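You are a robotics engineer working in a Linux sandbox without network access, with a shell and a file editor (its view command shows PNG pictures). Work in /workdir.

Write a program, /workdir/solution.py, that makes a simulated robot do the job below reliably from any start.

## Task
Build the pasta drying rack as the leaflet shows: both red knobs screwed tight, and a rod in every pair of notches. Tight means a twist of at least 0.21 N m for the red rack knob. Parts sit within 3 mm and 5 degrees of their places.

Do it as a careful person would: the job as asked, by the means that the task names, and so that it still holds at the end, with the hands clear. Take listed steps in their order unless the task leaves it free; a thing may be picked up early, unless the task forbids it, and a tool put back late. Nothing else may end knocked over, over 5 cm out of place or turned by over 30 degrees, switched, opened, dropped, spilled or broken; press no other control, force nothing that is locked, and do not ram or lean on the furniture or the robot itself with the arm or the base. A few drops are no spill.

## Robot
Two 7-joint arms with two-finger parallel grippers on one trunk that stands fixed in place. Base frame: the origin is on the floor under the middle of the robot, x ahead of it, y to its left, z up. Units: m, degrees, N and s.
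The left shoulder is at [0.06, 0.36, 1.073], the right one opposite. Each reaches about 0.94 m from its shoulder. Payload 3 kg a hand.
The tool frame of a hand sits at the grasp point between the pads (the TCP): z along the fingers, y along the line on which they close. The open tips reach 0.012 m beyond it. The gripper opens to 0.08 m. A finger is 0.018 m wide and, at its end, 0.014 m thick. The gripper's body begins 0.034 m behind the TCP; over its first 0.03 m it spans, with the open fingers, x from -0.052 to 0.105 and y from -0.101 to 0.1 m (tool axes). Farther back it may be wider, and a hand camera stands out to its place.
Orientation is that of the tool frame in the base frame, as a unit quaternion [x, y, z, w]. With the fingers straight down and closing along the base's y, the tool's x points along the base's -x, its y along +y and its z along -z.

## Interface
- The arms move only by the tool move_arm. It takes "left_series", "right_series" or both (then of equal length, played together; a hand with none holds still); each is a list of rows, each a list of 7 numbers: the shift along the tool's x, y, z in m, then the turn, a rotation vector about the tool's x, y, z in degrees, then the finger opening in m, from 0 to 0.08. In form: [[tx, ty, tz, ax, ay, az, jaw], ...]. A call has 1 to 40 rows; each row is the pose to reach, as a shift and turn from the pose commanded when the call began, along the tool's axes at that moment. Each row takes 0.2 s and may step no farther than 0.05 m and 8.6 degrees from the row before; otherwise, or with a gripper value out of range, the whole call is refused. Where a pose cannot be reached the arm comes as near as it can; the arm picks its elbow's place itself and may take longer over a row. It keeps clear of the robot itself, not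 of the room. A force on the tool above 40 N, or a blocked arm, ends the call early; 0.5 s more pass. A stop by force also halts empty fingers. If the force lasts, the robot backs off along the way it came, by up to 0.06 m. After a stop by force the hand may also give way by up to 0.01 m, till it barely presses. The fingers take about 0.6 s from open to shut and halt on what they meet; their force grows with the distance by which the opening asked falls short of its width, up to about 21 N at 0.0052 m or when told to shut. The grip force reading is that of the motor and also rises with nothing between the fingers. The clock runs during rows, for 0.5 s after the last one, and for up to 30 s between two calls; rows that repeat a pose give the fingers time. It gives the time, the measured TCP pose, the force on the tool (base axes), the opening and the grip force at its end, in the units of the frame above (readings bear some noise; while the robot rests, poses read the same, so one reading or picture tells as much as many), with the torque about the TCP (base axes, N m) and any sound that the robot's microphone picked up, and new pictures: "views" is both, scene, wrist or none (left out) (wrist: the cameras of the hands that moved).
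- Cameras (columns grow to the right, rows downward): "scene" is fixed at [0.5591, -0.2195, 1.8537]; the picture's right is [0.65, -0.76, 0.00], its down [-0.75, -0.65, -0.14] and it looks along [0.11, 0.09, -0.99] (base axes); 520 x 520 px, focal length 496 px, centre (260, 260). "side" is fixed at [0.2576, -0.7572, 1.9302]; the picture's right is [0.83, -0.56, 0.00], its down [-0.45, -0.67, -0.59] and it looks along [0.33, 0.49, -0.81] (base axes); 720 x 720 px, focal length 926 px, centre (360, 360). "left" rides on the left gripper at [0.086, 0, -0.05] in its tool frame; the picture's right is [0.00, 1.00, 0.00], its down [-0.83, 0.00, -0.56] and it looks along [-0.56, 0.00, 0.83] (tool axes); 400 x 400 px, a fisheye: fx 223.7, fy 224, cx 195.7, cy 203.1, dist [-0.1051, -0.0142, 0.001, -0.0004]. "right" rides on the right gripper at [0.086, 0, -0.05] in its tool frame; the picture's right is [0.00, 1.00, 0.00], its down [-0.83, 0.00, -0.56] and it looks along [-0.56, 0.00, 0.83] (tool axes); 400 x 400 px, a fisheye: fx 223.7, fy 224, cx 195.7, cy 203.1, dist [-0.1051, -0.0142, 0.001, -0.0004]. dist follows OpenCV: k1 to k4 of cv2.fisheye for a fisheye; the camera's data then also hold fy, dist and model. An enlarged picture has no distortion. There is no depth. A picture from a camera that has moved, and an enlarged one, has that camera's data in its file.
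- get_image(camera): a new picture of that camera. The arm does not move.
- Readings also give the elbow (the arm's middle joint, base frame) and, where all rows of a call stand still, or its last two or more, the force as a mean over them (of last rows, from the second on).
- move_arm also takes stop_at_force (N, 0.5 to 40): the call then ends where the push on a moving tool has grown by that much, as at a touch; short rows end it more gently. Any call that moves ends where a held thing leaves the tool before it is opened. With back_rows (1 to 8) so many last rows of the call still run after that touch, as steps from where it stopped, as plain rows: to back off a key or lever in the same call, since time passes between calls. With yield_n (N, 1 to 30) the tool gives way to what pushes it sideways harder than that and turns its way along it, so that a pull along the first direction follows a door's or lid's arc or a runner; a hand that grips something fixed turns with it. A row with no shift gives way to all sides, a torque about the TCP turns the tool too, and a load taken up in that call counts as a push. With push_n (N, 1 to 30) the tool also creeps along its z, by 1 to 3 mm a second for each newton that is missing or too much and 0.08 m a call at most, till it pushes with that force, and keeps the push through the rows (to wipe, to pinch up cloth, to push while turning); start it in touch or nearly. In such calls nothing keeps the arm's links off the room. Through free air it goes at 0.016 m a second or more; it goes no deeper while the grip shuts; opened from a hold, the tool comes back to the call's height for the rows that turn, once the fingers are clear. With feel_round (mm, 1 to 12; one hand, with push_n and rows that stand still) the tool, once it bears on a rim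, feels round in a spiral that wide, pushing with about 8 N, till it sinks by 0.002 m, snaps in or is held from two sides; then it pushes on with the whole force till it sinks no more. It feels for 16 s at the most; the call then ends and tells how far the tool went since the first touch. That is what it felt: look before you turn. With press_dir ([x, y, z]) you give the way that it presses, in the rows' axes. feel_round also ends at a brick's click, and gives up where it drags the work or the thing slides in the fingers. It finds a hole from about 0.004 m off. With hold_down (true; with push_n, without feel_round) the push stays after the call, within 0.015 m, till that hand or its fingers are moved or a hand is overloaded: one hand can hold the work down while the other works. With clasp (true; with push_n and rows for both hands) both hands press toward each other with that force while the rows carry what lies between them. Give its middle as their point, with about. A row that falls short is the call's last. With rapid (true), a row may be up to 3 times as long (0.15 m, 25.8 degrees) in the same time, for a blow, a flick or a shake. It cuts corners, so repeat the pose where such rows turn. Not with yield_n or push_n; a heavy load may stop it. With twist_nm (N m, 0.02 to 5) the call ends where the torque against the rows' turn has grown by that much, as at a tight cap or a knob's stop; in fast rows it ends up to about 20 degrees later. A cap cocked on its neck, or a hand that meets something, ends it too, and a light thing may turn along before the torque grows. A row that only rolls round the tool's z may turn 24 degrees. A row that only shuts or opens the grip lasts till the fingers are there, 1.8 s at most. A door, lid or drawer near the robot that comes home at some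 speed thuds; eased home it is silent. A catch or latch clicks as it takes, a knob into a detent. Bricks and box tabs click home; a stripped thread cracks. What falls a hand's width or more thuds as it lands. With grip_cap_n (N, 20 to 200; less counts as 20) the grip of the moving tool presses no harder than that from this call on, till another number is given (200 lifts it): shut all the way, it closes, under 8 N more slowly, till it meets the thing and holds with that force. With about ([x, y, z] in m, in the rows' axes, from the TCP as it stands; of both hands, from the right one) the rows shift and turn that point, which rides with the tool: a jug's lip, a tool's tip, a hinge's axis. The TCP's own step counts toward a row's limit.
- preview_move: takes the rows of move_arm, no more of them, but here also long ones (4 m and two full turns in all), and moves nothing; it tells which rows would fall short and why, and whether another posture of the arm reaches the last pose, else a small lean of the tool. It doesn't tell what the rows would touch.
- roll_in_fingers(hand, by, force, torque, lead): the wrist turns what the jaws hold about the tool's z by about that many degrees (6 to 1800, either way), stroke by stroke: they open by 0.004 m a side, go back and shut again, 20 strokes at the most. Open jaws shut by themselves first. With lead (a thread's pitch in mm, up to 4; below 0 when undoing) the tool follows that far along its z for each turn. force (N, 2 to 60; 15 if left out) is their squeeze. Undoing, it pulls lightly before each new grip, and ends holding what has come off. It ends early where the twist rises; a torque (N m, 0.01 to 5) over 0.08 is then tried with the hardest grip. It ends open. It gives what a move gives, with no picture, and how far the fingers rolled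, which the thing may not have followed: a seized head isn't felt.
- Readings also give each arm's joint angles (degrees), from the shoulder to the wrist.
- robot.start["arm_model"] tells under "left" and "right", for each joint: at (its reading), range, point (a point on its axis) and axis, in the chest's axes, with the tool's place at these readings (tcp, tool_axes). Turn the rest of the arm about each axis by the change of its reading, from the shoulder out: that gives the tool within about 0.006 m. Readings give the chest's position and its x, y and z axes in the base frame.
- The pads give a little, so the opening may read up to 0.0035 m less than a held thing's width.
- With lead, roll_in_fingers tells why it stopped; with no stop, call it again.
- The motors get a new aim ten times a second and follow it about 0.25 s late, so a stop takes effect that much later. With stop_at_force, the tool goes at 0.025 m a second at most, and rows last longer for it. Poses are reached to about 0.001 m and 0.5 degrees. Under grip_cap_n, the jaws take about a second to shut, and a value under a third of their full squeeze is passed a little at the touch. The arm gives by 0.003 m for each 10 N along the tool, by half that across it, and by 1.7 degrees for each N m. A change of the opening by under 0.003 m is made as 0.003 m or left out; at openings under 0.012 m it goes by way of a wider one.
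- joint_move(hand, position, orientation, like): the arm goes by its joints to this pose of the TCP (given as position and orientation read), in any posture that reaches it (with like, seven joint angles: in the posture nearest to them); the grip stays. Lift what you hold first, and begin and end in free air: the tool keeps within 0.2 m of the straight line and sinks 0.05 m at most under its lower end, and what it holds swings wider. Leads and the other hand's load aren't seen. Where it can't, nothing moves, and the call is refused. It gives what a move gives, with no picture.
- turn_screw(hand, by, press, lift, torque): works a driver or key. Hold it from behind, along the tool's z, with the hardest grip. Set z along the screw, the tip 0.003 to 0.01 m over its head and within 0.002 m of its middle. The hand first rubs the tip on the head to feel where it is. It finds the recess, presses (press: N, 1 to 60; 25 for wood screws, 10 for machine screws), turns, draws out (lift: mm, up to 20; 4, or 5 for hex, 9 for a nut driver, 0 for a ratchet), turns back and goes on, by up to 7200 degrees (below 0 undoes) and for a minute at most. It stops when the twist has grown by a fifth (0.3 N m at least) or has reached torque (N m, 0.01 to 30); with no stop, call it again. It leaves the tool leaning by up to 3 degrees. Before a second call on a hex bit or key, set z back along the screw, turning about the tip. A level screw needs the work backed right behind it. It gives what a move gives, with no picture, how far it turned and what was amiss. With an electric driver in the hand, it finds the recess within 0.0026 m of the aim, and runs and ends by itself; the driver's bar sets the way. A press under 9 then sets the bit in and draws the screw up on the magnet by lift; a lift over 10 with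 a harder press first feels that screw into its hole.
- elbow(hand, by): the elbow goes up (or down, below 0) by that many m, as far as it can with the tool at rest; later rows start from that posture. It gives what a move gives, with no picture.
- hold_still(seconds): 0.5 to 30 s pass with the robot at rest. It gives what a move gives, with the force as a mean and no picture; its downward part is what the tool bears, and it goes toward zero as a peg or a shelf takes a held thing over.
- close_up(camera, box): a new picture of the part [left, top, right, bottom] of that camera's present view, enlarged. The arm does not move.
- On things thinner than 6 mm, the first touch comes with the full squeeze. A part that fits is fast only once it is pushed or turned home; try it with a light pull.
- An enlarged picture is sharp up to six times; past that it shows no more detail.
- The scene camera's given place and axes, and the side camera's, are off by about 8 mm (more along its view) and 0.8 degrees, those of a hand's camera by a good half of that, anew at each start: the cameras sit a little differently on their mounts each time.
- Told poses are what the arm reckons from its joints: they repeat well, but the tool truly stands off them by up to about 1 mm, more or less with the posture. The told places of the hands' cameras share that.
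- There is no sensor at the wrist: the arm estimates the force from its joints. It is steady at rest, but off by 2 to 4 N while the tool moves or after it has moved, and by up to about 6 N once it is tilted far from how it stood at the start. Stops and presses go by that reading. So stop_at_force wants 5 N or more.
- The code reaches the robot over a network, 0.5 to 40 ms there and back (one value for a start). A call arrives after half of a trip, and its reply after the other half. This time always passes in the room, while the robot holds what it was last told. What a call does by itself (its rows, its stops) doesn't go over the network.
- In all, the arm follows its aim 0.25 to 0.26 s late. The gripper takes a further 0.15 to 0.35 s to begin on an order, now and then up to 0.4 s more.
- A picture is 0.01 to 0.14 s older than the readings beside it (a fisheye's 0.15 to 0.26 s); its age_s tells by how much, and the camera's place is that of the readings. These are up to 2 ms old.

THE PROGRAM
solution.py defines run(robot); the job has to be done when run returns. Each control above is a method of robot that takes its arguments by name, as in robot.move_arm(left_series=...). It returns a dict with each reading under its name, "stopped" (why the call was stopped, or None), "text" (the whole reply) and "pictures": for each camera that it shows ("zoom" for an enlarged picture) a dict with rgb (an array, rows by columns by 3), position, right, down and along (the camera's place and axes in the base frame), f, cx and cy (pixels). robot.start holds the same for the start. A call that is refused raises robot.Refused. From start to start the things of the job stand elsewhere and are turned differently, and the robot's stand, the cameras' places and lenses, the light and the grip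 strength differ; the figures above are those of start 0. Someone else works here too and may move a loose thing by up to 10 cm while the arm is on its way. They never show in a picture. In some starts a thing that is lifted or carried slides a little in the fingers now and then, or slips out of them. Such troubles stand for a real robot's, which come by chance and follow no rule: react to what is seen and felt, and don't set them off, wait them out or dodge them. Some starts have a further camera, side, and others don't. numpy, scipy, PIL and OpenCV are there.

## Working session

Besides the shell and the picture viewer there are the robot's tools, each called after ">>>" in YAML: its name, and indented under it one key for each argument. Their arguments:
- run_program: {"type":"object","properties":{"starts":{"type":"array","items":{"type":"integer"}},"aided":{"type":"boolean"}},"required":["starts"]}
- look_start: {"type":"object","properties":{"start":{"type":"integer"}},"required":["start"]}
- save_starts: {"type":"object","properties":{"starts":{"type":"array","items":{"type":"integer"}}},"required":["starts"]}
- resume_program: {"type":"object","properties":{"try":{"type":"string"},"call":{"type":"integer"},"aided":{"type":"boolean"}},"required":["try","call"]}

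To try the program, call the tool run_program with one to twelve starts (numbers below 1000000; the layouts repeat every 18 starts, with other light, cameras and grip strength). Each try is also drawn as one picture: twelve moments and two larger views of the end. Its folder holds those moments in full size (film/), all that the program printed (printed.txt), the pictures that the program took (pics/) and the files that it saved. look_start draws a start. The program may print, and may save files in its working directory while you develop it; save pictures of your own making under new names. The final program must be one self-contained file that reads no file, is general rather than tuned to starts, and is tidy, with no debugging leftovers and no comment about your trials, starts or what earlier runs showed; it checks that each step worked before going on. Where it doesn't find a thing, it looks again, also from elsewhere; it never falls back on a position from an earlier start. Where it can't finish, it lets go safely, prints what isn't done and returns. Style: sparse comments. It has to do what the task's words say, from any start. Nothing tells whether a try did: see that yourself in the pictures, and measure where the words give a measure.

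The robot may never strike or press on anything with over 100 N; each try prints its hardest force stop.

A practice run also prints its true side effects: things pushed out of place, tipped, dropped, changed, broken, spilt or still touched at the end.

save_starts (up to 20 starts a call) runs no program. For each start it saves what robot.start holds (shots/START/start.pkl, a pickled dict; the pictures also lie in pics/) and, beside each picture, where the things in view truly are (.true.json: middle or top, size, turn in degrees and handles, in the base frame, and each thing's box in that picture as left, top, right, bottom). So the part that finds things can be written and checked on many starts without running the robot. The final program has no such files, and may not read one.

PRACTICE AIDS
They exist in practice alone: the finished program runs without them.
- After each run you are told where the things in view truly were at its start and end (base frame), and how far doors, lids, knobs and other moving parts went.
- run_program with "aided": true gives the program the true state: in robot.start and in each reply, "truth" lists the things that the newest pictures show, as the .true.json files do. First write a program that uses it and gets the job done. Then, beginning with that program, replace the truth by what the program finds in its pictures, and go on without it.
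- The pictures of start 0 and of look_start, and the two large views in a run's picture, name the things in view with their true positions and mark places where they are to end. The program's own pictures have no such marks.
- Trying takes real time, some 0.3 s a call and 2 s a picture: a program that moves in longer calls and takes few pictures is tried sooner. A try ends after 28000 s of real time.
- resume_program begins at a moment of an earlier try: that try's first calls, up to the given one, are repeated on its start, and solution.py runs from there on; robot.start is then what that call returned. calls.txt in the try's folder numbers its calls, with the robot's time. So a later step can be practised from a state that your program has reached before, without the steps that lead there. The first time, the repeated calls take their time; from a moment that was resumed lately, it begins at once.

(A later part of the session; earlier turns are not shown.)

```bash
cd /workdir; cat src/a_geo* src/b_see* src/c_find*; cat dev/mk.sh
```

```text
"""Builds the pasta drying rack: base, two uprights, two rails, two knobs, eight rods.

Poses are 4x4 matrices in the base frame; lengths are in metres, angles in degrees.
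"""
import contextlib
import copy
import itertools

import cv2
import numpy as np
from scipy.optimize import least_squares
from scipy.spatial import ConvexHull
from scipy.spatial.transform import Rotation

RANDOM = np.random.default_rng(1)
UP = np.array([0.0, 0.0, 1.0])


class Setback(Exception):
    """A step did not work out; it may be tried again."""


class OutOfSight(Setback):
    """No camera can be brought to look at a part."""


# ---------------------------------------------------------------- geometry

def shift(x=0.0, y=0.0, z=0.0):
    pose = np.eye(4)
    pose[:3, 3] = x, y, z
    return pose


def turn(x=0.0, y=0.0, z=0.0):
    pose = np.eye(4)
    pose[:3, :3] = Rotation.from_rotvec([x, y, z], degrees=True).as_matrix()
    return pose


def twist(six):
    return shift(*six[:3]) @ turn(*six[3:])


def untwist(pose):
    return np.r_[pose[:3, 3], Rotation.from_matrix(pose[:3, :3]).as_rotvec(degrees=True)]


def inverse(pose):
    return np.linalg.inv(pose)


def apply(pose, points):
    return np.asarray(points) @ pose[:3, :3].T + pose[:3, 3]


def unit(vectors):
    return vectors / (np.linalg.norm(vectors, axis=-1, keepdims=True) + 1e-12)


def heading(vector):
    return np.degrees(np.arctan2(vector[1], vector[0]))


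def angle_between(one, other):
    return np.degrees(np.arccos(np.clip(unit(one) @ unit(other), -1, 1)))


def wrap(angle, period=360):
    return (angle + period / 2) % period - period / 2


def flat(x, y, z, yaw=0.0):
    return shift(x, y, z) @ turn(z=yaw)


def apart(one, other):
    return np.linalg.norm(one[:3, 3] - other[:3, 3])


def block(low, high, radius=0.0):
    """Corner points of a box whose edges are rounded by radius."""
    low, high = np.array(low) + radius, np.array(high) - radius
    corners = np.array(list(itertools.product(*zip(low, high))))
    if not radius:
        return corners
    ways = unit(np.array([w for w in itertools.product((0, 1, 2), repeat=3) if max(w) == 2], float))
    outward = np.sign(corners - (low + high) / 2)
    return (corners[:, None] + radius * outward[:, None] * ways).reshape(-1, 3)


def ring(radius, z, count=24):
    angles = np.linspace(0, 2 * np.pi, count, endpoint=False)
    return np.c_[radius * np.cos(angles), radius * np.sin(angles), np.full(count, z)]


def lathe(*profile):
    return np.vstack([ring(radius, z) for radius, z in profile])


def rectangle(x0, x1, y0, y1, z):
    return np.array([[x0, y0, z], [x1, y0, z], [x1, y1, z], [x0, y1, z]])


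def strokes(points, closed=True):
    points = np.asarray(points, float)
    pairs = np.stack([points, np.roll(points, -1, axis=0)], axis=1)
    return pairs if closed else pairs[:-1]


def skin(low, high, gap):
    """Points that cover the surface of a box."""
    low, high = np.minimum(low, high), np.maximum(low, high)
    axes = [np.linspace(a, b, int(np.ceil((b - a) / gap)) + 1) for a, b in zip(low, high)]
    grid = np.stack(np.meshgrid(*axes), axis=-1).reshape(-1, 3)
    return grid[(np.isclose(grid, low) | np.isclose(grid, high)).any(axis=1)]


class Solid:
    """A convex piece, given by points on its surface."""

    def __init__(self, points):
        self.points = np.asarray(points, float)
        self.planes = np.unique(ConvexHull(self.points).equations.round(6), axis=0)
        self.low, self.high = self.points.min(axis=0), self.points.max(axis=0)

    def hides(self, eye, points):
        normals, offsets = self.planes[:, :3], self.planes[:, 3] + 0.00015
        start, rate = normals @ eye + offsets, (points - eye) @ normals.T
        rate[np.abs(rate) < 1e-12] = 1e-12
        cut = -start / rate
        return np.where(rate < 0, cut, 0).max(axis=1) < np.where(rate > 0, cut, 1).min(axis=1).clip(max=1)

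    def outline(self, eye):
        rays = unit(self.points - eye)
        along = unit(rays.min(axis=0) + rays.max(axis=0))
        plane = (rays / (rays @ along).clip(0.02)[:, None]) @ np.linalg.svd(along[None])[2][1:].T
        return strokes(self.points[cv2.convexHull(np.float32(plane * 1e3), returnPoints=False)[:, 0]])


class Shape:
    """Rounded pieces and ends show their outlines, sharp pieces show lines; marks and ends tell most."""

    def __init__(self, name, colour, rounded=(), ends=(), sharp=(), lines=(), marks=(), turned=False):
        self.name, self.colour, self.turned = name, colour, turned
        self.rounded, self.ends = [Solid(points) for points in rounded], [Solid(points) for points in ends]
        self.solids = self.rounded + self.ends + [Solid(points) for points in sharp]
        self.lines = np.vstack([np.zeros((0, 2, 3)), *lines])
        self.marks = np.vstack([np.zeros((0, 2, 3)), *marks])
        self.low = np.min([s.low for s in self.solids], axis=0)
        self.high = np.max([s.high for s in self.solids], axis=0)
        self.middle, self.radius = (self.low + self.high) / 2, np.linalg.norm(self.high - self.low) / 2
        self.corners = block(self.low, self.high)
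        self.points = np.vstack([s.points for s in self.solids])
        self.boxes = np.array([(s.low, s.high) for s in self.solids])
        self.cover = np.vstack([skin(s.low, s.high, 0.012) for s in self.solids])

    def hides(self, eye, points):
        rays, middle = unit(points - eye), self.middle - eye
        near = np.linalg.norm(np.cross(rays, middle), axis=1) < self.radius
        if near.any():
            near[near] = np.any([s.hides(eye, points[near]) for s in self.solids], axis=0)
        return near

    def distance(self, columns):
        if self.turned:
            columns = np.array([np.hypot(columns[0], columns[1]), 0 * columns[1], columns[2]])
        out = np.maximum(self.boxes[:, 0, :, None] - columns, columns - self.boxes[:, 1, :, None])
        return (np.sqrt((np.maximum(out, 0) ** 2).sum(axis=1)) + np.minimum(out.max(axis=1), 0)).min(axis=0)

    def edges(self, eye, gap):
        """Points on the edges, gap radians apart as seen from eye; their directions; which are marks."""
        marks = np.vstack([self.marks] + [s.outline(eye) for s in self.ends])
        pairs = np.vstack([marks, self.lines] + [s.outline(eye) for s in self.rounded])
        is_mark = np.arange(len(pairs)) < len(marks)
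        runs, ranges = pairs[:, 1] - pairs[:, 0], np.linalg.norm(pairs - eye, axis=2)
        spans = np.linalg.norm(np.diff(unit(pairs - eye), axis=1)[:, 0], axis=1) * np.where(is_mark, 2.5, 1)
        ends = np.cumsum(spans)
        steps = np.arange(gap / 2, ends[-1], gap)
        index = np.searchsorted(ends, steps)
        share = 1 - (ends[index] - steps) / spans[index]
        share = share * ranges[index, 0] / (share * ranges[index, 0] + (1 - share) * ranges[index, 1])
        end = (0.001 / np.linalg.norm(runs[index], axis=1)).clip(max=0.3)
        points = pairs[index, 0] + (end + (1 - 2 * end) * share)[:, None] * runs[index]
        return points, unit(runs[index]), is_mark[index]


# ---------------------------------------------------------------- the parts

HOLE_X = 0.09
FOOT_Z, RAIL_SEAT_Z, TENON_Z, KNOB_SEAT_Z, STUD_Z = -0.019, 0.15, 0.1665, 0.168, 0.18
RAIL_Z, ROD_Z, RIB_Y = 0.018, 0.0145, 0.0975
NOTCH_X = sorted(side * (0.03 + 0.026 * i) for side in (-1, 1) for i in range(4))
BOARD_HOLES, BOARD_PEGS = [(0.015, -0.06), (0.085, -0.06)], [(-0.05, -0.06), (-0.105, -0.06)]


def slab(name, colour, half_x, half_y, thickness, corner, marks=(), pieces=(), lines=()):
    """A board with rounded corners; its origin is the middle of its top."""
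    arcs = ring(corner, 0, 16)
    rim = np.array([arcs[(4 * k + i) % 16] + (sx * (half_x - corner), sy * (half_y - corner), 0)
                    for k, (sx, sy) in enumerate([(1, 1), (-1, 1), (-1, -1), (1, -1)]) for i in range(5)])
    foot = rim - (0, 0, thickness)
    return Shape(name, colour, sharp=[np.vstack([rim, foot]), *pieces], lines=[strokes(rim), strokes(foot), *lines],
                 marks=marks)


def make_rail():
    half_x, half_y, floor = 0.1218, 0.0128, 0.0095
    ends = [-half_x] + [x + side * 0.007 for x in NOTCH_X for side in (-1, 1)] + [half_x]
    teeth = list(zip(ends[::2], ends[1::2]))
    curve = [(-0.007, RAIL_Z), (-0.0054, 0.0131), (-0.003, 0.0102), (0, floor)]
    curve += [(-x, z) for x, z in curve[-2::-1]]
    lines = [strokes(rectangle(a, b, -half_y, half_y, RAIL_Z)) for a, b in teeth]
    lines += [strokes([(x + u, y, z) for u, z in curve], False) for x in NOTCH_X for y in (-half_y, half_y)]
    lines += [strokes(rectangle(-half_x, half_x, -half_y, half_y, 0))]
    lines += [[[(x, y, 0), (x, y, RAIL_Z)]] for x in (-half_x, half_x) for y in (-half_y, half_y)]
    pieces = [block((a, -half_y, 0), (b, half_y, RAIL_Z)) for a, b in teeth]
    pieces += [block((-half_x, -half_y, 0), (half_x, half_y, floor))]
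    return Shape("rail", "brown", sharp=pieces, lines=lines,
                 marks=[strokes(rectangle(-0.0075, 0.0075, -0.0075, 0.0075, z)) for z in (0, RAIL_Z)])


BASE = slab("base", "wood", 0.12, 0.07, 0.03, 0.012,
            marks=[strokes(rectangle(x - 0.0076, x + 0.0076, -0.0076, 0.0076, 0)) for x in (-HOLE_X, HOLE_X)])
BOARD = slab("parts board", "dark", 0.135, 0.1, 0.016, 0.01,
             pieces=[lathe((0.0025, 0), (0.0025, 0.008)) + (x, y, 0) for x, y in BOARD_PEGS])
TRAY = slab("rod board", "stained", 0.125, 0.125, 0.004, 0.003,
            pieces=[block((-0.125, y - 0.006, 0), (0.125, y + 0.006, 0.0198)) for y in (-RIB_Y, RIB_Y)],
            lines=[strokes(rectangle(x - 0.008, x + 0.008, y - 0.006, y + 0.006, 0.02))
                   for x in 0.03 * np.arange(-3, 4) for y in (-RIB_Y, RIB_Y)])
RAIL = make_rail()
UPRIGHT = Shape("upright", "wood",
                rounded=[block((-0.0109, -0.0109, 0.001), (0.0109, 0.0109, RAIL_SEAT_Z - 0.001), 0.001),
                         lathe((0.003, TENON_Z - 0.002), (0.003, STUD_Z - 0.0015), (0.002, STUD_Z - 0.0005))],
                ends=[block((-0.007, -0.007, FOOT_Z), (0.007, 0.007, 0.004), 0.0007),
                      block((-0.0069, -0.0069, RAIL_SEAT_Z - 0.004), (0.0069, 0.0069, TENON_Z), 0.001)])
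KNOB = Shape("knob", "red", turned=True,
             rounded=[lathe((0.011, 0.004), (0.0145, 0.008), (0.0145, 0.018), (0.014, 0.02), (0.0125, 0.0215),
                            (0.0105, 0.022)), lathe((0.011, 0), (0.011, 0.004))],
             lines=[strokes(ring(0.011, 0)), strokes(ring(0.0145, 0.008))], marks=[strokes(ring(0.0034, 0, 12))])
ROD = Shape("rod", "wood", turned=True, rounded=[lathe((0.005, -0.108), (0.005, 0.108))], ends=[
    lathe(*[(r, side * z) for r, z in [(0.0062, 0.1055), (0.0075, 0.107), (0.0075, 0.1125), (0.0065, 0.1155),
                                       (0.004, 0.1165)]]) for side in (-1, 1)])
FINGER = Shape("finger", None, sharp=[np.vstack([block((-0.01, 0, -0.008), (0.01, 0.016, 0.013)),
                                                 block((-0.012, 0, -0.04), (0.012, 0.028, -0.02))])])
PADS = Shape("pads", None, sharp=[block((-0.009, 0.04, -0.006), (0.009, 0.048, 0.009)) * (1, side, 1) for side in (-1, 1)],
             marks=[strokes(np.multiply(line, (1, side, 1)), False) for side in (-1, 1) for line in (
                 [(0.009, 0.041, 0.009), (0.009, 0.0495, 0.009), (0.009, 0.0495, -0.006)],
                 [(0.009, 0.0482, -0.006), (-0.009, 0.0482, -0.006), (-0.009, 0.041, -0.006)])])
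PALM = Shape("palm", None, sharp=[block((-0.02, -0.1, -0.06), (0.02, 0.1, -0.0335))])


class Part:
    def __init__(self, shape, pose):
        self.shape = shape
        self.put(pose)

    def put(self, pose):
        self.pose, self.middle, self.corners = pose, apply(pose, self.shape.middle), apply(pose, self.shape.corners)
        self.low, self.high = self.corners.min(axis=0), self.corners.max(axis=0)

    @property
    def lowest(self):
        return apply(self.pose, self.shape.points)[:, 2].min()

    @property
    def tilt(self):
        return angle_between(self.pose[:3, 2], UP)

    @property
    def standing(self):
        return self.shape is UPRIGHT and self.tilt < 45

    def hides(self, eye, points):
        back = inverse(self.pose)
        return self.shape.hides(apply(back, eye), apply(back, points))

    def distance(self, points, within=0.1):
        """Distances of points from the part; beyond within they are only rough."""
        columns = self.pose[:3, :3].T @ points.T - (self.pose[:3, 3] @ self.pose[:3, :3])[:, None]
        distances = np.maximum(self.shape.low[:, None] - columns, columns - self.shape.high[:, None]).max(axis=0)
        near = distances < within
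        if near.any():
            distances[near] = self.shape.distance(columns.compress(near, axis=1))
        return distances

    def range_of(self, x, y):
        """How far a spot on the table lies outside this slab."""
        return self.distance(np.array([[x, y, self.pose[2, 3] - 0.002]]))[0]

    def gap(self, things):
        points = apply(self.pose, self.shape.cover)
        return min(thing.distance(points).min() for thing in things)


def resting(shape, attitude, x, y, floor):
    """The part in this attitude with its middle over (x, y), lying on a floor."""
    middle = apply(attitude, shape.middle)
    return Part(shape, shift(x - middle[0], y - middle[1], floor - Part(shape, attitude).lowest) @ attitude)


def level(part):
    """A frame in the middle of a lying bar, with x along it and y horizontal."""
    axis = part.pose[:3, 0 if part.shape is RAIL else 2]
    return flat(*part.middle, heading(axis)) @ turn(y=angle_between(axis, UP) - 90)


def squared(part):
    """A lying bar as it will sit between the pads, which even out its roll."""
    if part.shape is KNOB or part.standing:
        return part
    frame = level(part)
    roll = heading((inverse(frame) @ part.pose)[1:3, 1])
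    return Part(part.shape, frame @ turn(x=-roll if part.shape is ROD else -wrap(roll, 90)) @ inverse(frame) @ part.pose)


def evened(pose):
    """The rotation that sets the steepest axis of a pose upright."""
    axis = pose[:3, np.abs(pose[2, :3]).argmax()]
    axis = axis * np.sign(axis[2])
    return turn(*unit(np.cross(axis, UP)) * angle_between(axis, UP))


class Place:
    """Where a part belongs, in the frame of the rack's base."""

    def __init__(self, shape, offset):
        self.shape, self.offset = shape, offset

    def on(self, base):
        return Part(self.shape, base.pose @ self.offset)

    def beside(self, shape):
        """The place of that shape at the same end of the base."""
        return next(other for other in PLACES if other.shape is shape and other.offset[0, 3] == self.offset[0, 3])


PLACES = [Place(shape, flat(x, 0, z, yaw)) for shape, z, yaw in
          [(UPRIGHT, 0, 0), (RAIL, RAIL_SEAT_Z, 90), (KNOB, KNOB_SEAT_Z, 0)] for x in (-HOLE_X, HOLE_X)]
PLACES += [Place(ROD, shift(0, y, RAIL_SEAT_Z + ROD_Z) @ turn(y=90)) for y in NOTCH_X]


# ---------------------------------------------------------------- measuring in pictures
< truncated lines 344-473 >
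...rch_step, reach / 2.5 ** i) for i in range(5) if reach / 2.5 ** i > fine]
    placed = part
    for step, width in stages + [(settle_step, 1.4 * fine), (settle_step, fine), (settle_step, fine)]:
        edges = Edges(placed, views, width, screens)
        moved = moved + step(edges, edges.slopes(shift(*frame[:3, :3] @ moved[:3]) @ frame), spread, moved)
        placed = Part(part.shape, frame @ twist(moved) @ inverse(frame) @ part.pose)
    return placed, backing(placed, views, screens)


def backing(part, views, screens=()):
    """The share of a part's edges that the views bear out; a bar's ends have to be borne out too."""
    edges = Edges(part, views, 0.001, screens)
    edges = Edges(part, views, max(0.001, 3 * np.median(edges.pixel)), screens)
    offsets, clear = edges.peaks()
    hits = clear * (np.abs(offsets) < np.maximum(0.0004, edges.pixel))
    return min(hits.mean(), hits[edges.marks].mean() + 0.2) if part.shape.ends and edges.marks.sum() > 12 else hits.mean()


def best_fit(guesses, views, spread, frame=None, screens=(), enough=1.0):
    """The fit that is borne out best, out of those from several guesses; frame may be a function of the guess."""
    fits = []
    for guess in guesses:
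        try:
            fits.append(fit(guess, views, spread, frame(guess) if callable(frame) else frame, screens))
        except Setback:
            fits.append((guess, 0.0))
        if fits[-1][1] >= enough:
            break
    return max(fits, key=lambda found: found[1])


def slid(part):
    """The part, and for a rod or upright the same shifted along its length."""
    slides = (0, 0.012, -0.012, 0.024, -0.024) if part.shape.ends else (0,)
    return [Part(part.shape, part.pose @ shift(z=slide)) for slide in slides]


def sight_planes(part, view, spread):
    """Points on a part's edges, in its frame, and the planes of sight that hold them, in the camera's frame."""
    part, _ = fit(part, [view], spread)
    edges = Edges(part, [view], 0.0012, ())
    offsets, clear = edges.peaks()
    planes = unit(np.cross(edges.ways, edges.points + offsets[:, None] * edges.across - view.eye))
    return apply(inverse(part.pose), edges.points[clear > 0.5]), planes[clear > 0.5] @ view.camera[:3, :3]


def solve_mount(base, views, pad_views, mount, rise):
    """The camera's true pose on its hand, from views of the base out of several directions and of the open pads.

    Also gives the base's pose, whose height may be off by rise, and how badly the worst view agrees.
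    """
    def placed(change):
        change = change * (0.004, 0.004, 0.004, 0.4, 0.4, 0.4, 0.01, 0.01, rise, 2)
        return mount @ twist(change[:6]), base.pose @ flat(*change[6:])

    def misses(change):
        camera, pose = placed(change)
        frames = [inverse(view.tool @ camera) @ pose for view in views] + [inverse(camera)] * len(pad_views)
        return [(apply(frame, points) * planes).sum(axis=1) for frame, (points, planes) in zip(frames, sights)]

    change = np.zeros(10)
    for number, spread in enumerate([0.007, 0.003, 0.001]):
        camera, pose = placed(change)
        sights = [sight_planes(Part(BASE, pose), view.posed(view.tool, camera, view.screens),
                               [spread] * 3 + [0.3, 0.3, 200 * spread]) for view in views]
        sights += [sight_planes(Part(PADS, shift()), view.posed(shift(), camera), [0.6 * spread] * 3 + [0.4] * 3)
                   for view in pad_views if number]
        for softness in 0.003, 0.0003:
            change = least_squares(lambda c: np.r_[np.arctan(np.concatenate(misses(c)) / softness), c], change).x
    return *placed(change), max(np.median(np.abs(miss)) if len(miss) else np.inf for miss in misses(change))
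# ---------------------------------------------------------------- finding things

CELL = 0.002
GRID = np.stack(np.meshgrid(np.arange(0.48, 1.06, CELL), np.arange(-0.86, 0.86, CELL), indexing="ij"), axis=-1)


def band(values, low, high, soft):
    return np.clip((values - low) / soft + 0.5, 0, 1) * np.clip((high - values) / soft + 0.5, 0, 1)


def sample(image, spots):
    spots = np.float32(spots).clip(-9, 9999)
    return cv2.remap(image, spots[..., 0], spots[..., 1], cv2.INTER_LINEAR)


def read_plan(plan, points):
    return sample(plan, (points[None, :, 1::-1] - GRID[0, 0, ::-1]) / CELL)[0]


def uncovered(view, screens):
    """Weights for a picture's pixels: none behind screens, most where it looks straight down."""
    rows, columns = np.indices(view.rgb.shape[:2])
    rays = unit(np.dstack([columns - view.centre[0], rows - view.centre[1], np.full(rows.shape, view.f)]))
    weights = np.float32((-rays @ view.camera[2, :3]).clip(0) ** 8)
    for screen in [*view.screens, *screens]:
        for solid in screen.shape.solids:
            hull = cv2.convexHull(np.int32(view.project(apply(screen.pose, solid.points)).clip(-9999, 9999).round()))
            cv2.fillConvexPoly(weights, hull, 0)
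            cv2.polylines(weights, [hull], True, 0, 3)
    return weights


def colour_maps(view, table):
    """How well each pixel matches each material, judged against the colour of the table."""
    red, green, blue = np.moveaxis(np.log(cv2.GaussianBlur(np.float32(view.rgb), (0, 0), 0.7) + 6), 2, 0)
    tones = np.dstack([red - green, green - blue, green])
    spots = view.project(np.dstack([GRID[::3, ::3], np.full(GRID[::3, ::3].shape[:2], table)]))
    usual = sample(tones, spots)[sample(uncovered(view, ()), spots) > 0.05]
    usual = likely = usual[usual[:, 2] > np.percentile(usual[:, 2], 35)]
    likely = likely[likely[:, 1] - likely[:, 0] > np.percentile(likely[:, 1] - likely[:, 0], 60)]
    tone = np.median(likely, axis=0)
    for _ in range(5):
        tone = np.average(usual, axis=0, weights=np.exp(-(((usual - tone) / (0.04, 0.08, 0.4)) ** 2).sum(axis=1)) + 1e-9)
    redness, yellowness, brightness = np.moveaxis(np.float32(tones - tone), 2, 0)
    wooden = band(redness, 0.06, 0.6, 0.06) * band(brightness, -1.1, 9, 0.5)
    return {"yellowness": yellowness,
            "table": band(redness, -0.07, 0.11, 0.04) * band(yellowness, -0.13, 0.5, 0.06),
            "stained": band(redness, 0.07, 9, 0.06),
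            "wood": band(redness, 0.06, 0.5, 0.06) * band(yellowness, -0.05, 9, 0.1) * band(brightness, -0.45, 9, 0.4),
            "shaded wood": wooden,
            "raised wood": wooden * band(brightness - cv2.GaussianBlur(brightness, (0, 0), 0.025 * view.f), 0.03, 9, 0.25),
            "dark": band(redness, 0.06, 0.3, 0.06) * band(brightness, -9, -0.4, 0.3),
            "brown": band(redness, 0.27, 0.7, 0.14) * band(brightness, -9, -0.4, 0.3),
            "red": band(redness, 0.55, 9, 0.3) * band(yellowness, -9, 0.12, 0.15)}


class Survey:
    """The table from above, put together from wide pictures."""

    def __init__(self, views, table, clutter=0.0):
        self.views, self.table, self.clutter = views, table, clutter
        self.maps = [colour_maps(view, table) for view in views]
        self.weights = [uncovered(view, ()) for view in views]

    def without(self, parts):
        """The same survey, blind where these parts show."""
        survey = copy.copy(self)
        survey.weights = [uncovered(view, parts) for view in self.views]
        return survey

    def read(self, colour, points):
        """The match with a material at an array of points, and the weight of the views that show them."""
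        total = weight = 0
        for view, maps, weights in zip(self.views, self.maps, self.weights):
            spots = view.project(points)
            here = sample(weights, spots)
            total, weight = total + here * sample(maps[colour], spots), weight + here
        return total / (weight + 1e-4), weight

    def plan(self, colour, z):
        match, weight = self.read(colour, np.dstack([GRID, np.full(GRID.shape[:2], z)]))
        return np.float32(np.where(weight > 1e-3, match, 0.3))

    def likeness(self, part):
        """How much of the part shows in its own colour."""
        points = apply(part.pose, part.shape.middle + (part.shape.cover - part.shape.middle) * 0.6)
        match, weight = self.read("shaded wood" if part.standing else part.shape.colour, points[None])
        return match[weight > 1e-3].mean() if (weight > 1e-3).any() else 0.0

    def bars(self, colour, z, length, width, count):
        """Places (x, y, yaw) where a rectangle of this material stands out most."""
        plan, rim = self.plan(colour, z), np.clip(width / 2, 0.008, 0.014)
        reach = int(np.hypot(length / 2 + rim, width / 2 + rim) / CELL) + 1
        offsets = np.stack(np.mgrid[-reach:reach + 1, -reach:reach + 1], axis=-1) * CELL
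        yaws = np.arange(0, 180, 2.5) if length > 0.1 else [0.0]
        best, which = np.full(plan.shape, -1.0), np.zeros(plan.shape)
        for yaw in yaws:
            beyond = (np.abs(offsets @ turn(z=yaw)[:2, :2]) - (length / 2, width / 2)).max(axis=2)
            inside = band(beyond, -0.02, 0, CELL) + 0.3 * band(beyond, -9, -0.02, CELL)
            outside = band(beyond, 0.002, 0.002 + rim, CELL)
            score = cv2.filter2D(plan, -1, np.float32(inside / inside.sum() - 0.7 * outside / outside.sum()))
            which, best = np.where(score > best, yaw, which), np.maximum(score, best)
        return self.peaks(best, which, length, width, count)

    def posts(self, count):
        """Places where something slim and wooden stands."""
        grid = GRID[::2, ::2]
        total = weight = 0
        for (view, maps, weights), rise in itertools.product(zip(self.views, self.maps, self.weights), (0.05, 0.1, 0.15)):
            points = np.dstack([grid, np.full(grid.shape[:2], self.table + 0.02 + rise)])
            aside = 0.022 * unit(np.cross(points - view.eye, UP))
            middle, left, right = (sample(maps["shaded wood"], view.project(points + k * aside)) for k in (0, -1, 1))
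            here = np.float32(sample(weights, view.project(points)) > 0.01)
            total, weight = total + here * (middle - 0.3 * (left + right)), weight + here
        score = cv2.resize(np.float32(total / (weight + 1.5)), GRID.shape[1::-1])
        return self.peaks(cv2.GaussianBlur(score, (0, 0), 2), np.zeros(score.shape), 0.03, 0.03, count)

    def patches(self):
        """Where wide patches of the parts' colours lie."""
        dense = cv2.GaussianBlur(self.plan("stained", self.table + 0.01), (0, 0), 0.025 / CELL) > 0.5
        return np.float32(cv2.dilate(np.uint8(dense), np.ones((25, 25))))

    def peaks(self, score, yaws, length, width, count):
        found, score = [], score * (1 - 0.6 * self.clutter)
        while len(found) < count and score.max() > 0.12:
            cell = np.unravel_index(score.argmax(), score.shape)
            found.append((*GRID[cell], yaws[cell]))
            away = np.abs((GRID - GRID[cell]) @ turn(z=yaws[cell])[:2, :2])
            score = np.where((away < (0.6 * length + 0.006, 0.6 * width + 0.006)).all(axis=2), -1, score)
        return found

    def brink(self, slabs):
        """For each cell, how far it lies within the table's edges: long lines beyond which its colour ends for good."""
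        tone, weight = self.read("yellowness", np.dstack([GRID, np.full(GRID.shape[:2], self.table)]))
        tone = np.pad(np.float32(np.where(weight > 3e-3, tone, np.nan))[1:-1, 1:-1], 1, constant_values=np.nan)
        corners = np.vstack([slab.corners for slab in slabs])[:, :2]
        middle, inside = corners.mean(axis=0), np.ones(tone.shape)
        for side, span, nearest in (180, 0.5, -0.05), (90, 0.18, 0.0), (-90, 0.18, 0.0):
            lines = []
            for yaw in side + np.arange(-10, 10, 0.25):
                outward, along = turn(z=yaw)[:2, :2].T
                offsets = ((corners - middle) @ outward).max() + np.arange(nearest, 0.6, CELL)
                spots = middle + offsets[:, None, None] * outward + np.linspace(-span, span, 100)[:, None] * along
                tones = sample(tone, ((spots - GRID[0, 0]) / CELL).clip(0, np.array(tone.shape) - 1)[..., ::-1])
                within, beyond, farther = tones[:-24], tones[4:-20], tones[24:]
                clarity = (np.nan_to_num(within - beyond).clip(-0.3, 0.3)
                           - 2 * np.nan_to_num(farther - beyond - 0.05).clip(0, 0.3)).mean(axis=1)
                lines.append((clarity.max(), offsets[clarity.argmax() + 2], *outward))
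            clarity, offset, *outward = max(lines)
            if clarity > 0.06:
                inside = np.minimum(inside, offset - (GRID - middle) @ outward)
        return np.float32(inside)

    def ground(self, parts, brink):
        """For each cell, how far it lies within the part of the table that is bare but for these parts."""
        bare = np.uint8(self.plan("table", self.table) > 0.5)
        for part in parts:
            cells = np.vstack([(part.corners[:, :2] - GRID[0, 0])[:, ::-1] / CELL + way for way in ring(7, 0, 8)[:, :2]])
            cv2.fillConvexPoly(bare, cv2.convexHull(np.int32(cells)), 1)
        bare = cv2.morphologyEx(cv2.medianBlur(bare, 5), cv2.MORPH_CLOSE, np.ones((21, 21)), borderValue=0)
        return np.minimum(cv2.distanceTransform(np.pad(bare, 1), cv2.DIST_L2, 5)[1:-1, 1:-1] * CELL, brink)


def table_height(views):
    """The height at which neighbouring wide views agree best."""
    textures = []
    for view in views:
        grey = np.log(np.float32(view.rgb).mean(axis=2) + 12)
        detail = cv2.GaussianBlur(grey, (0, 0), 2) - cv2.GaussianBlur(grey, (0, 0), 8)
        textures.append(detail.clip(-0.04, 0.04) * (uncovered(view, ()) > 0))

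    def agreement(z):
        points = np.dstack([GRID[::3, ::3], np.full(GRID[::3, ::3].shape[:2], z)])
        seen = [sample(texture, view.project(points)) for view, texture in zip(views, textures)]
        pairs = [(a[a * b != 0], b[a * b != 0]) for a, b in itertools.pairwise(seen)]
        return sum(a @ b / (np.linalg.norm(a) * np.linalg.norm(b) + 1e-9) for a, b in pairs)

    return max(views[0].eye[2] - np.arange(0.24, 0.56, 0.004), key=agreement)


def red_middle(view, point):
    """Where the red patch nearest to a point lies, at that point's height."""
    red, green, _ = np.moveaxis(np.log(cv2.GaussianBlur(np.float32(view.rgb), (0, 0), 1.5) + 6), 2, 0)
    _, _, sizes, middles = cv2.connectedComponentsWithStats(np.uint8(red - green > 0.85))
    least = (0.012 * view.f / np.linalg.norm(point - view.eye)) ** 2
    middles = middles[1:][sizes[1:, cv2.CC_STAT_AREA] > least]
    if not len(middles):
        return point
    middle = middles[np.linalg.norm(middles - view.project(point), axis=1).argmin()]
    ray = view.camera[:3, :3] @ np.r_[middle - view.centre, view.f]
    return view.eye + ray * (point[2] - view.eye[2]) / ray[2]


#!/bin/sh
# mk.sh [python settings] [experiment file] ; mk.sh final
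cd /workdir; cat src/[a-z]_*.py > solution.py
if [ "$1" != final ]; then cat dev/tail.py >> solution.py; echo "$1" >> solution.py; [ -n "$2" ] && cat dev/$2.py >> solution.py; fi
python3 -m py_compile solution.py
```

```bash
cd /workdir; awk 'length>120 {print FILENAME":"FNR": "length}' src/*.py; python -m pyflakes --version 2>/dev/null; python --version
```

```text
src/a_geo.py:246: 123
src/a_geo.py:314: 121
src/b_see.py:146: 122
src/c_find.py:43: 121
src/c_find.py:51: 123
src/c_find.py:109: 122
src/c_find.py:158: 121
src/d_arm.py:16: 125
src/d_arm.py:39: 123
src/d_arm.py:190: 123
src/e_plan.py:24: 121
src/e_plan.py:84: 128
src/e_plan.py:172: 122
src/e_plan.py:204: 125
src/e_plan.py:224: 121
src/e_plan.py:243: 123
src/f_look.py:56: 126
src/f_look.py:200: 126
src/f_look.py:219: 126
src/f_look.py:302: 121
src/g_job.py:44: 122
src/g_job.py:95: 126
src/g_job.py:113: 123
src/g_job.py:350: 123
src/g_job.py:383: 126
src/g_job.py:406: 123
src/g_job.py:446: 123
Python 3.13.15
```

```bash
cd /workdir; sed -n 1,135p src/b_see.py
```

```text
# ---------------------------------------------------------------- measuring in pictures

class View:
    """An enlarged picture from a hand's camera, with the hand's state when it was taken."""

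    def __init__(self, picture, tool, mount, screens):
        self.rgb, self.f = picture["rgb"], picture["f"]
        self.centre = np.array([picture["cx"], picture["cy"]]) - 0.5
        self.tool, self.camera, self.screens = tool, tool @ mount, screens
        self.blurred = {}

    @property
    def eye(self):
        return self.camera[:3, 3]

    def posed(self, tool, mount, screens=()):
        """The same picture, taken to be from another pose."""
        view = copy.copy(self)
        view.tool, view.camera, view.screens = tool, tool @ mount, screens
        return view

    def project(self, points):
        seen = apply(inverse(self.camera), points)
        return seen[..., :2] / seen[..., 2:].clip(1e-4) * self.f + self.centre

    def shows(self, points, screens=()):
        spots = self.project(points)
        shown = ((spots > 2) & (spots < np.array(self.rgb.shape[1::-1]) - 3)).all(axis=1)
        for screen in [*self.screens, *screens]:
            if shown.any():
                shown[shown] = ~screen.hides(self.eye, points[shown])
        return shown

    def colours(self, points, blur=0.7):
        """Logarithmic colours at an array of points of shape (rows, columns, 3)."""
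        level = max(0, round(np.log2(blur / 0.7) * 2))
        if level not in self.blurred:
            self.blurred[level] = np.log(cv2.GaussianBlur(np.float32(self.rgb), (0, 0), 0.7 * 2 ** (level / 2)) + 12)
        spots = np.float32(self.project(points)).clip(-9, 9999)
        return cv2.remap(self.blurred[level], spots[..., 0], spots[..., 1], cv2.INTER_LINEAR,
                         borderMode=cv2.BORDER_REPLICATE)


class Edges:
    """How strongly the pictures change across a part's edges, up to reach to either side."""

    def __init__(self, part, views, reach, screens):
        self.offsets = np.linspace(-reach, reach, 41)
        found = [self.scan(part, view, number, screens) for number, view in enumerate(views)]
        found = [rows for rows in found if rows]
        if not found:
            raise Setback(f"the {part.shape.name} is not in view")
        self.points, self.ways, self.across, self.marks, self.pixel, self.view, self.strength = map(
            np.concatenate, zip(*found))

    def scan(self, part, view, number, screens):
        points, ways, marks = part.shape.edges(apply(inverse(part.pose), view.eye), 6 / view.f)
        points, ways = apply(part.pose, points), ways @ part.pose[:3, :3].T
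        shown = view.shows(points, [part, *screens])
        if shown.sum() < 4:
            return None
        points, ways, marks = points[shown], ways[shown], marks[shown]
        across = unit(np.cross(ways, points - view.eye))
        along = unit(np.cross(points - view.eye, across))
        pixel = (points - view.eye) @ view.camera[:3, 2] / view.f
        half = np.maximum(pixel, self.offsets[1] - self.offsets[0])[:, None, None]
        line = points[:, None] + self.offsets[:, None] * across[:, None]
        blur = 0.7 * np.median(half[:, 0, 0] / pixel)
        change = sum(side * view.colours(line + half * (side * across + slide * along)[:, None], blur)
                     for side in (-1, 1) for slide in (-1.5, 0, 1.5)) / 3
        return points, ways, across, marks, pixel, np.full(len(points), number), np.linalg.norm(change, axis=2)

    def slopes(self, frame):
        """How far each point moves across its edge for a small twist in frame."""
        points, across = apply(inverse(frame), self.points), self.across @ frame[:3, :3]
        return np.c_[across, np.radians(np.cross(points, across))]

    def peaks(self):
        """The offset of the likeliest edge at each point, and how clear that edge is (0 to 1)."""
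        before, here, after = self.strength[:, :-2], self.strength[:, 1:-1], self.strength[:, 2:]
        nearness = np.exp(-1.5 * (self.offsets[1:-1] / self.offsets[-1]) ** 2)
        worth = np.where((here >= before) & (here > after), here * nearness, 0)
        pick = np.arange(len(worth)), worth.argmax(axis=1)
        bend = (before[pick] - 2 * here[pick] + after[pick]).clip(max=-1e-9)
        between = (0.5 * (before[pick] - after[pick]) / bend).clip(-0.5, 0.5)
        clear = np.where(worth[pick] > 0, here[pick] ** 2 / (here[pick] ** 2 + 0.06 ** 2), 0)
        return self.offsets[1:-1][pick[1]] + between * (self.offsets[1] - self.offsets[0]), clear


def search_step(edges, slopes, spread, moved):
    """The twist that brings most edge points onto strong changes, by repeated random draws."""
    reach, count = edges.offsets[-1], len(edges.offsets)
    worth = np.float32(edges.strength / (edges.strength + 0.15))
    worth = cv2.GaussianBlur(worth, (5, 1), 0.8) - worth.mean(axis=1, keepdims=True)
    worth[:, [0, -1]] = 0
    rows = np.arange(len(worth))[::max(1, len(worth) // 400)]
    scaled = slopes[rows] * spread
    cover = np.linalg.inv(np.eye(6) + scaled.T @ scaled / len(rows) / (reach / 3.5) ** 2)
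    mean = np.zeros(6)
    for draws in (3000, 600, 400, 300):
        tries = np.vstack([mean, mean + RANDOM.standard_normal((draws, 6)) @ np.linalg.cholesky(cover).T])
        index = np.rint((tries @ scaled.T / reach + 1) * (count - 1) / 2).clip(0, count - 1).astype(int)
        score = worth[rows, index].mean(axis=1) - 0.002 * ((tries + moved / spread) ** 2).sum(axis=1)
        best = tries[np.argsort(-score)[:12]]
        mean, cover = best[0], 0.3 * np.cov(best.T) + 0.06 * cover
    return mean * spread


def settle_step(edges, slopes, spread, moved):
    offsets, clear = edges.peaks()
    noise = np.hypot(0.00015, 0.5 * edges.pixel)
    step = np.zeros(6)
    for _ in range(6):
        weights = clear / (1 + ((offsets - slopes @ step) / noise) ** 2) / (3 * noise) ** 2
        step = np.linalg.solve(slopes.T @ (slopes * weights[:, None]) + np.diag(spread ** -2),
                               slopes.T @ (weights * offsets) - moved / spread ** 2)
    return step


def fit(part, views, spread, frame=None, screens=()):
    """The part as the views show it, and the share of its edges that they bear out.

    spread tells how far it may be off: three shifts and three turns in frame, by default
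    the base's axes at the part's middle.
    """
    frame = shift(*part.middle) if frame is None else frame
    spread, moved = np.maximum(spread, [1e-5] * 3 + [1e-3] * 3), np.zeros(6)
    edges = Edges(part, views, 0.001, screens)
    fine = max(0.0007, 2.5 * np.median(edges.pixel))
    reach = 3 * np.percentile(np.linalg.norm(edges.slopes(frame) * spread, axis=1), 85)
    stages = [(search_step, reach / 2.5 ** i) for i in range(5) if reach / 2.5 ** i > fine]
    placed = part
    for step, width in stages + [(settle_step, 1.4 * fine), (settle_step, fine), (settle_step, fine)]:
        edges = Edges(placed, views, width, screens)
        moved = moved + step(edges, edges.slopes(shift(*frame[:3, :3] @ moved[:3]) @ frame), spread, moved)
```

```bash
cd /workdir; cp -r src tmp/src_v10; awk 'length>120 {print FILENAME":"FNR":"$0}' src/*.py
```

```text
src/a_geo.py:246:PADS = Shape("pads", None, sharp=[block((-0.009, 0.04, -0.006), (0.009, 0.048, 0.009)) * (1, side, 1) for side in (-1, 1)],
src/a_geo.py:314:    return Part(part.shape, frame @ turn(x=-roll if part.shape is ROD else -wrap(roll, 90)) @ inverse(frame) @ part.pose)
src/b_see.py:146:    return min(hits.mean(), hits[edges.marks].mean() + 0.2) if part.shape.ends and edges.marks.sum() > 12 else hits.mean()
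src/c_find.py:43:        tone = np.average(usual, axis=0, weights=np.exp(-(((usual - tone) / (0.04, 0.08, 0.4)) ** 2).sum(axis=1)) + 1e-9)
src/c_find.py:51:            "raised wood": wooden * band(brightness - cv2.GaussianBlur(brightness, (0, 0), 0.025 * view.f), 0.03, 9, 0.25),
src/c_find.py:109:        for (view, maps, weights), rise in itertools.product(zip(self.views, self.maps, self.weights), (0.05, 0.1, 0.15)):
src/c_find.py:158:            cells = np.vstack([(part.corners[:, :2] - GRID[0, 0])[:, ::-1] / CELL + way for way in ring(7, 0, 8)[:, :2]])
src/d_arm.py:16:BODY_RADII = np.r_[np.zeros(2 * len(FINGER_POINTS) + len(HAND)), [0.049] * len(NECK), 0.06, 0.055, 0.045, 0.045, [0.055] * 3]
src/d_arm.py:39:        camera[:3, :3] = Rotation.from_matrix(np.c_[self.lens["right"], self.lens["down"], self.lens["along"]]).as_matrix()
src/d_arm.py:190:        reply = self.bench.call("close_up", camera=self.side, box=[*map(float, centre - half), *map(float, centre + half)])
src/e_plan.py:24:        for spin, lean, along, rise in itertools.product((0, 180), (8, 0, -12, -25, -38), spots, (-0.001, 0.002, 0.005)):
src/e_plan.py:84:        under = [apply(inverse(frame) @ thing.pose, thing.shape.cover) for thing in self.things(*without) if not thing.standing]
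src/e_plan.py:172:            return sorted((((tilt / 45) ** 2 + 200 * drop, shift(z=drop) @ pose) for tilt, pose in poses for drop in drops
src/e_plan.py:204:            if self.floor(*(part.middle + 1.3 * step)[:2]) != floor or min(gaps) < min(0.003, gaps[0] - 0.001) or inside < 0:
src/e_plan.py:224:                or any(apart(part.pose, pose) < 0.03 and part.pose[:3, 2] @ pose[:3, 2] > 0.9 for pose in self.awkward)):
src/e_plan.py:243:        """Ways to set a part down on one of these spots, as (effort, pose) by rising effort; a knob may be turned over."""
src/f_look.py:56:        fits = [best_fit(group, survey.views, (0.006, 0.006, rise, 0, 0, 3), screens=screens, enough=0.8) for group in groups]
src/f_look.py:200:            return abs(ends[0, 0] - ends[1, 0]) < 0.006 and (np.abs(np.abs(ends) - (0, 0.1, 0)) < (0.115, 0.012, 0.003)).all()
src/f_look.py:219:        spread, frame = ((0.002, 0.002, 0.0007, 2, 2, 10), None) if shape is KNOB else ((0.004, 0.004, 0.004, 6, 3, 2), level)
src/f_look.py:302:        """Finds out which places are filled; gives the view from above and the parts that sit only near their places."""
src/g_job.py:44:        held, backed = best_fit(slid(arm.carried) if spread is SLIDING else guesses, views, spread, arm.tool, enough=0.79)
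src/g_job.py:95:        views = [arm.look(arm.carried.corners), arm.look(apply(goal, block((-0.012, -0.012, -0.008), (0.012, 0.012, 0.035))))]
src/g_job.py:113:        arm.move(shift(*arm.carried.pose[:3, 3]) @ turn(z=-twisted) @ shift(*-arm.carried.pose[:3, 3]) @ arm.tool, angle=2)
src/g_job.py:350:            self.loose.append(resting(RAIL, turn(z=heading(pose[:3, 0])), *(pose[:3, 3] + 0.01 * outward)[:2], self.table))
src/g_job.py:383:        if self.tows < 6 and TowPlanner(self).lacking and (self.tow() if self.filled else self.fill(self.order(UPRIGHT)[-1])):
src/g_job.py:406:                      key=lambda place: (away * place.offset[1, 3], np.linalg.norm(place.on(self.base).middle - shoulder)))
src/g_job.py:446:        return report + ["a knob is not tight" for place in self.filled if place.shape is KNOB and place not in self.tight]
```

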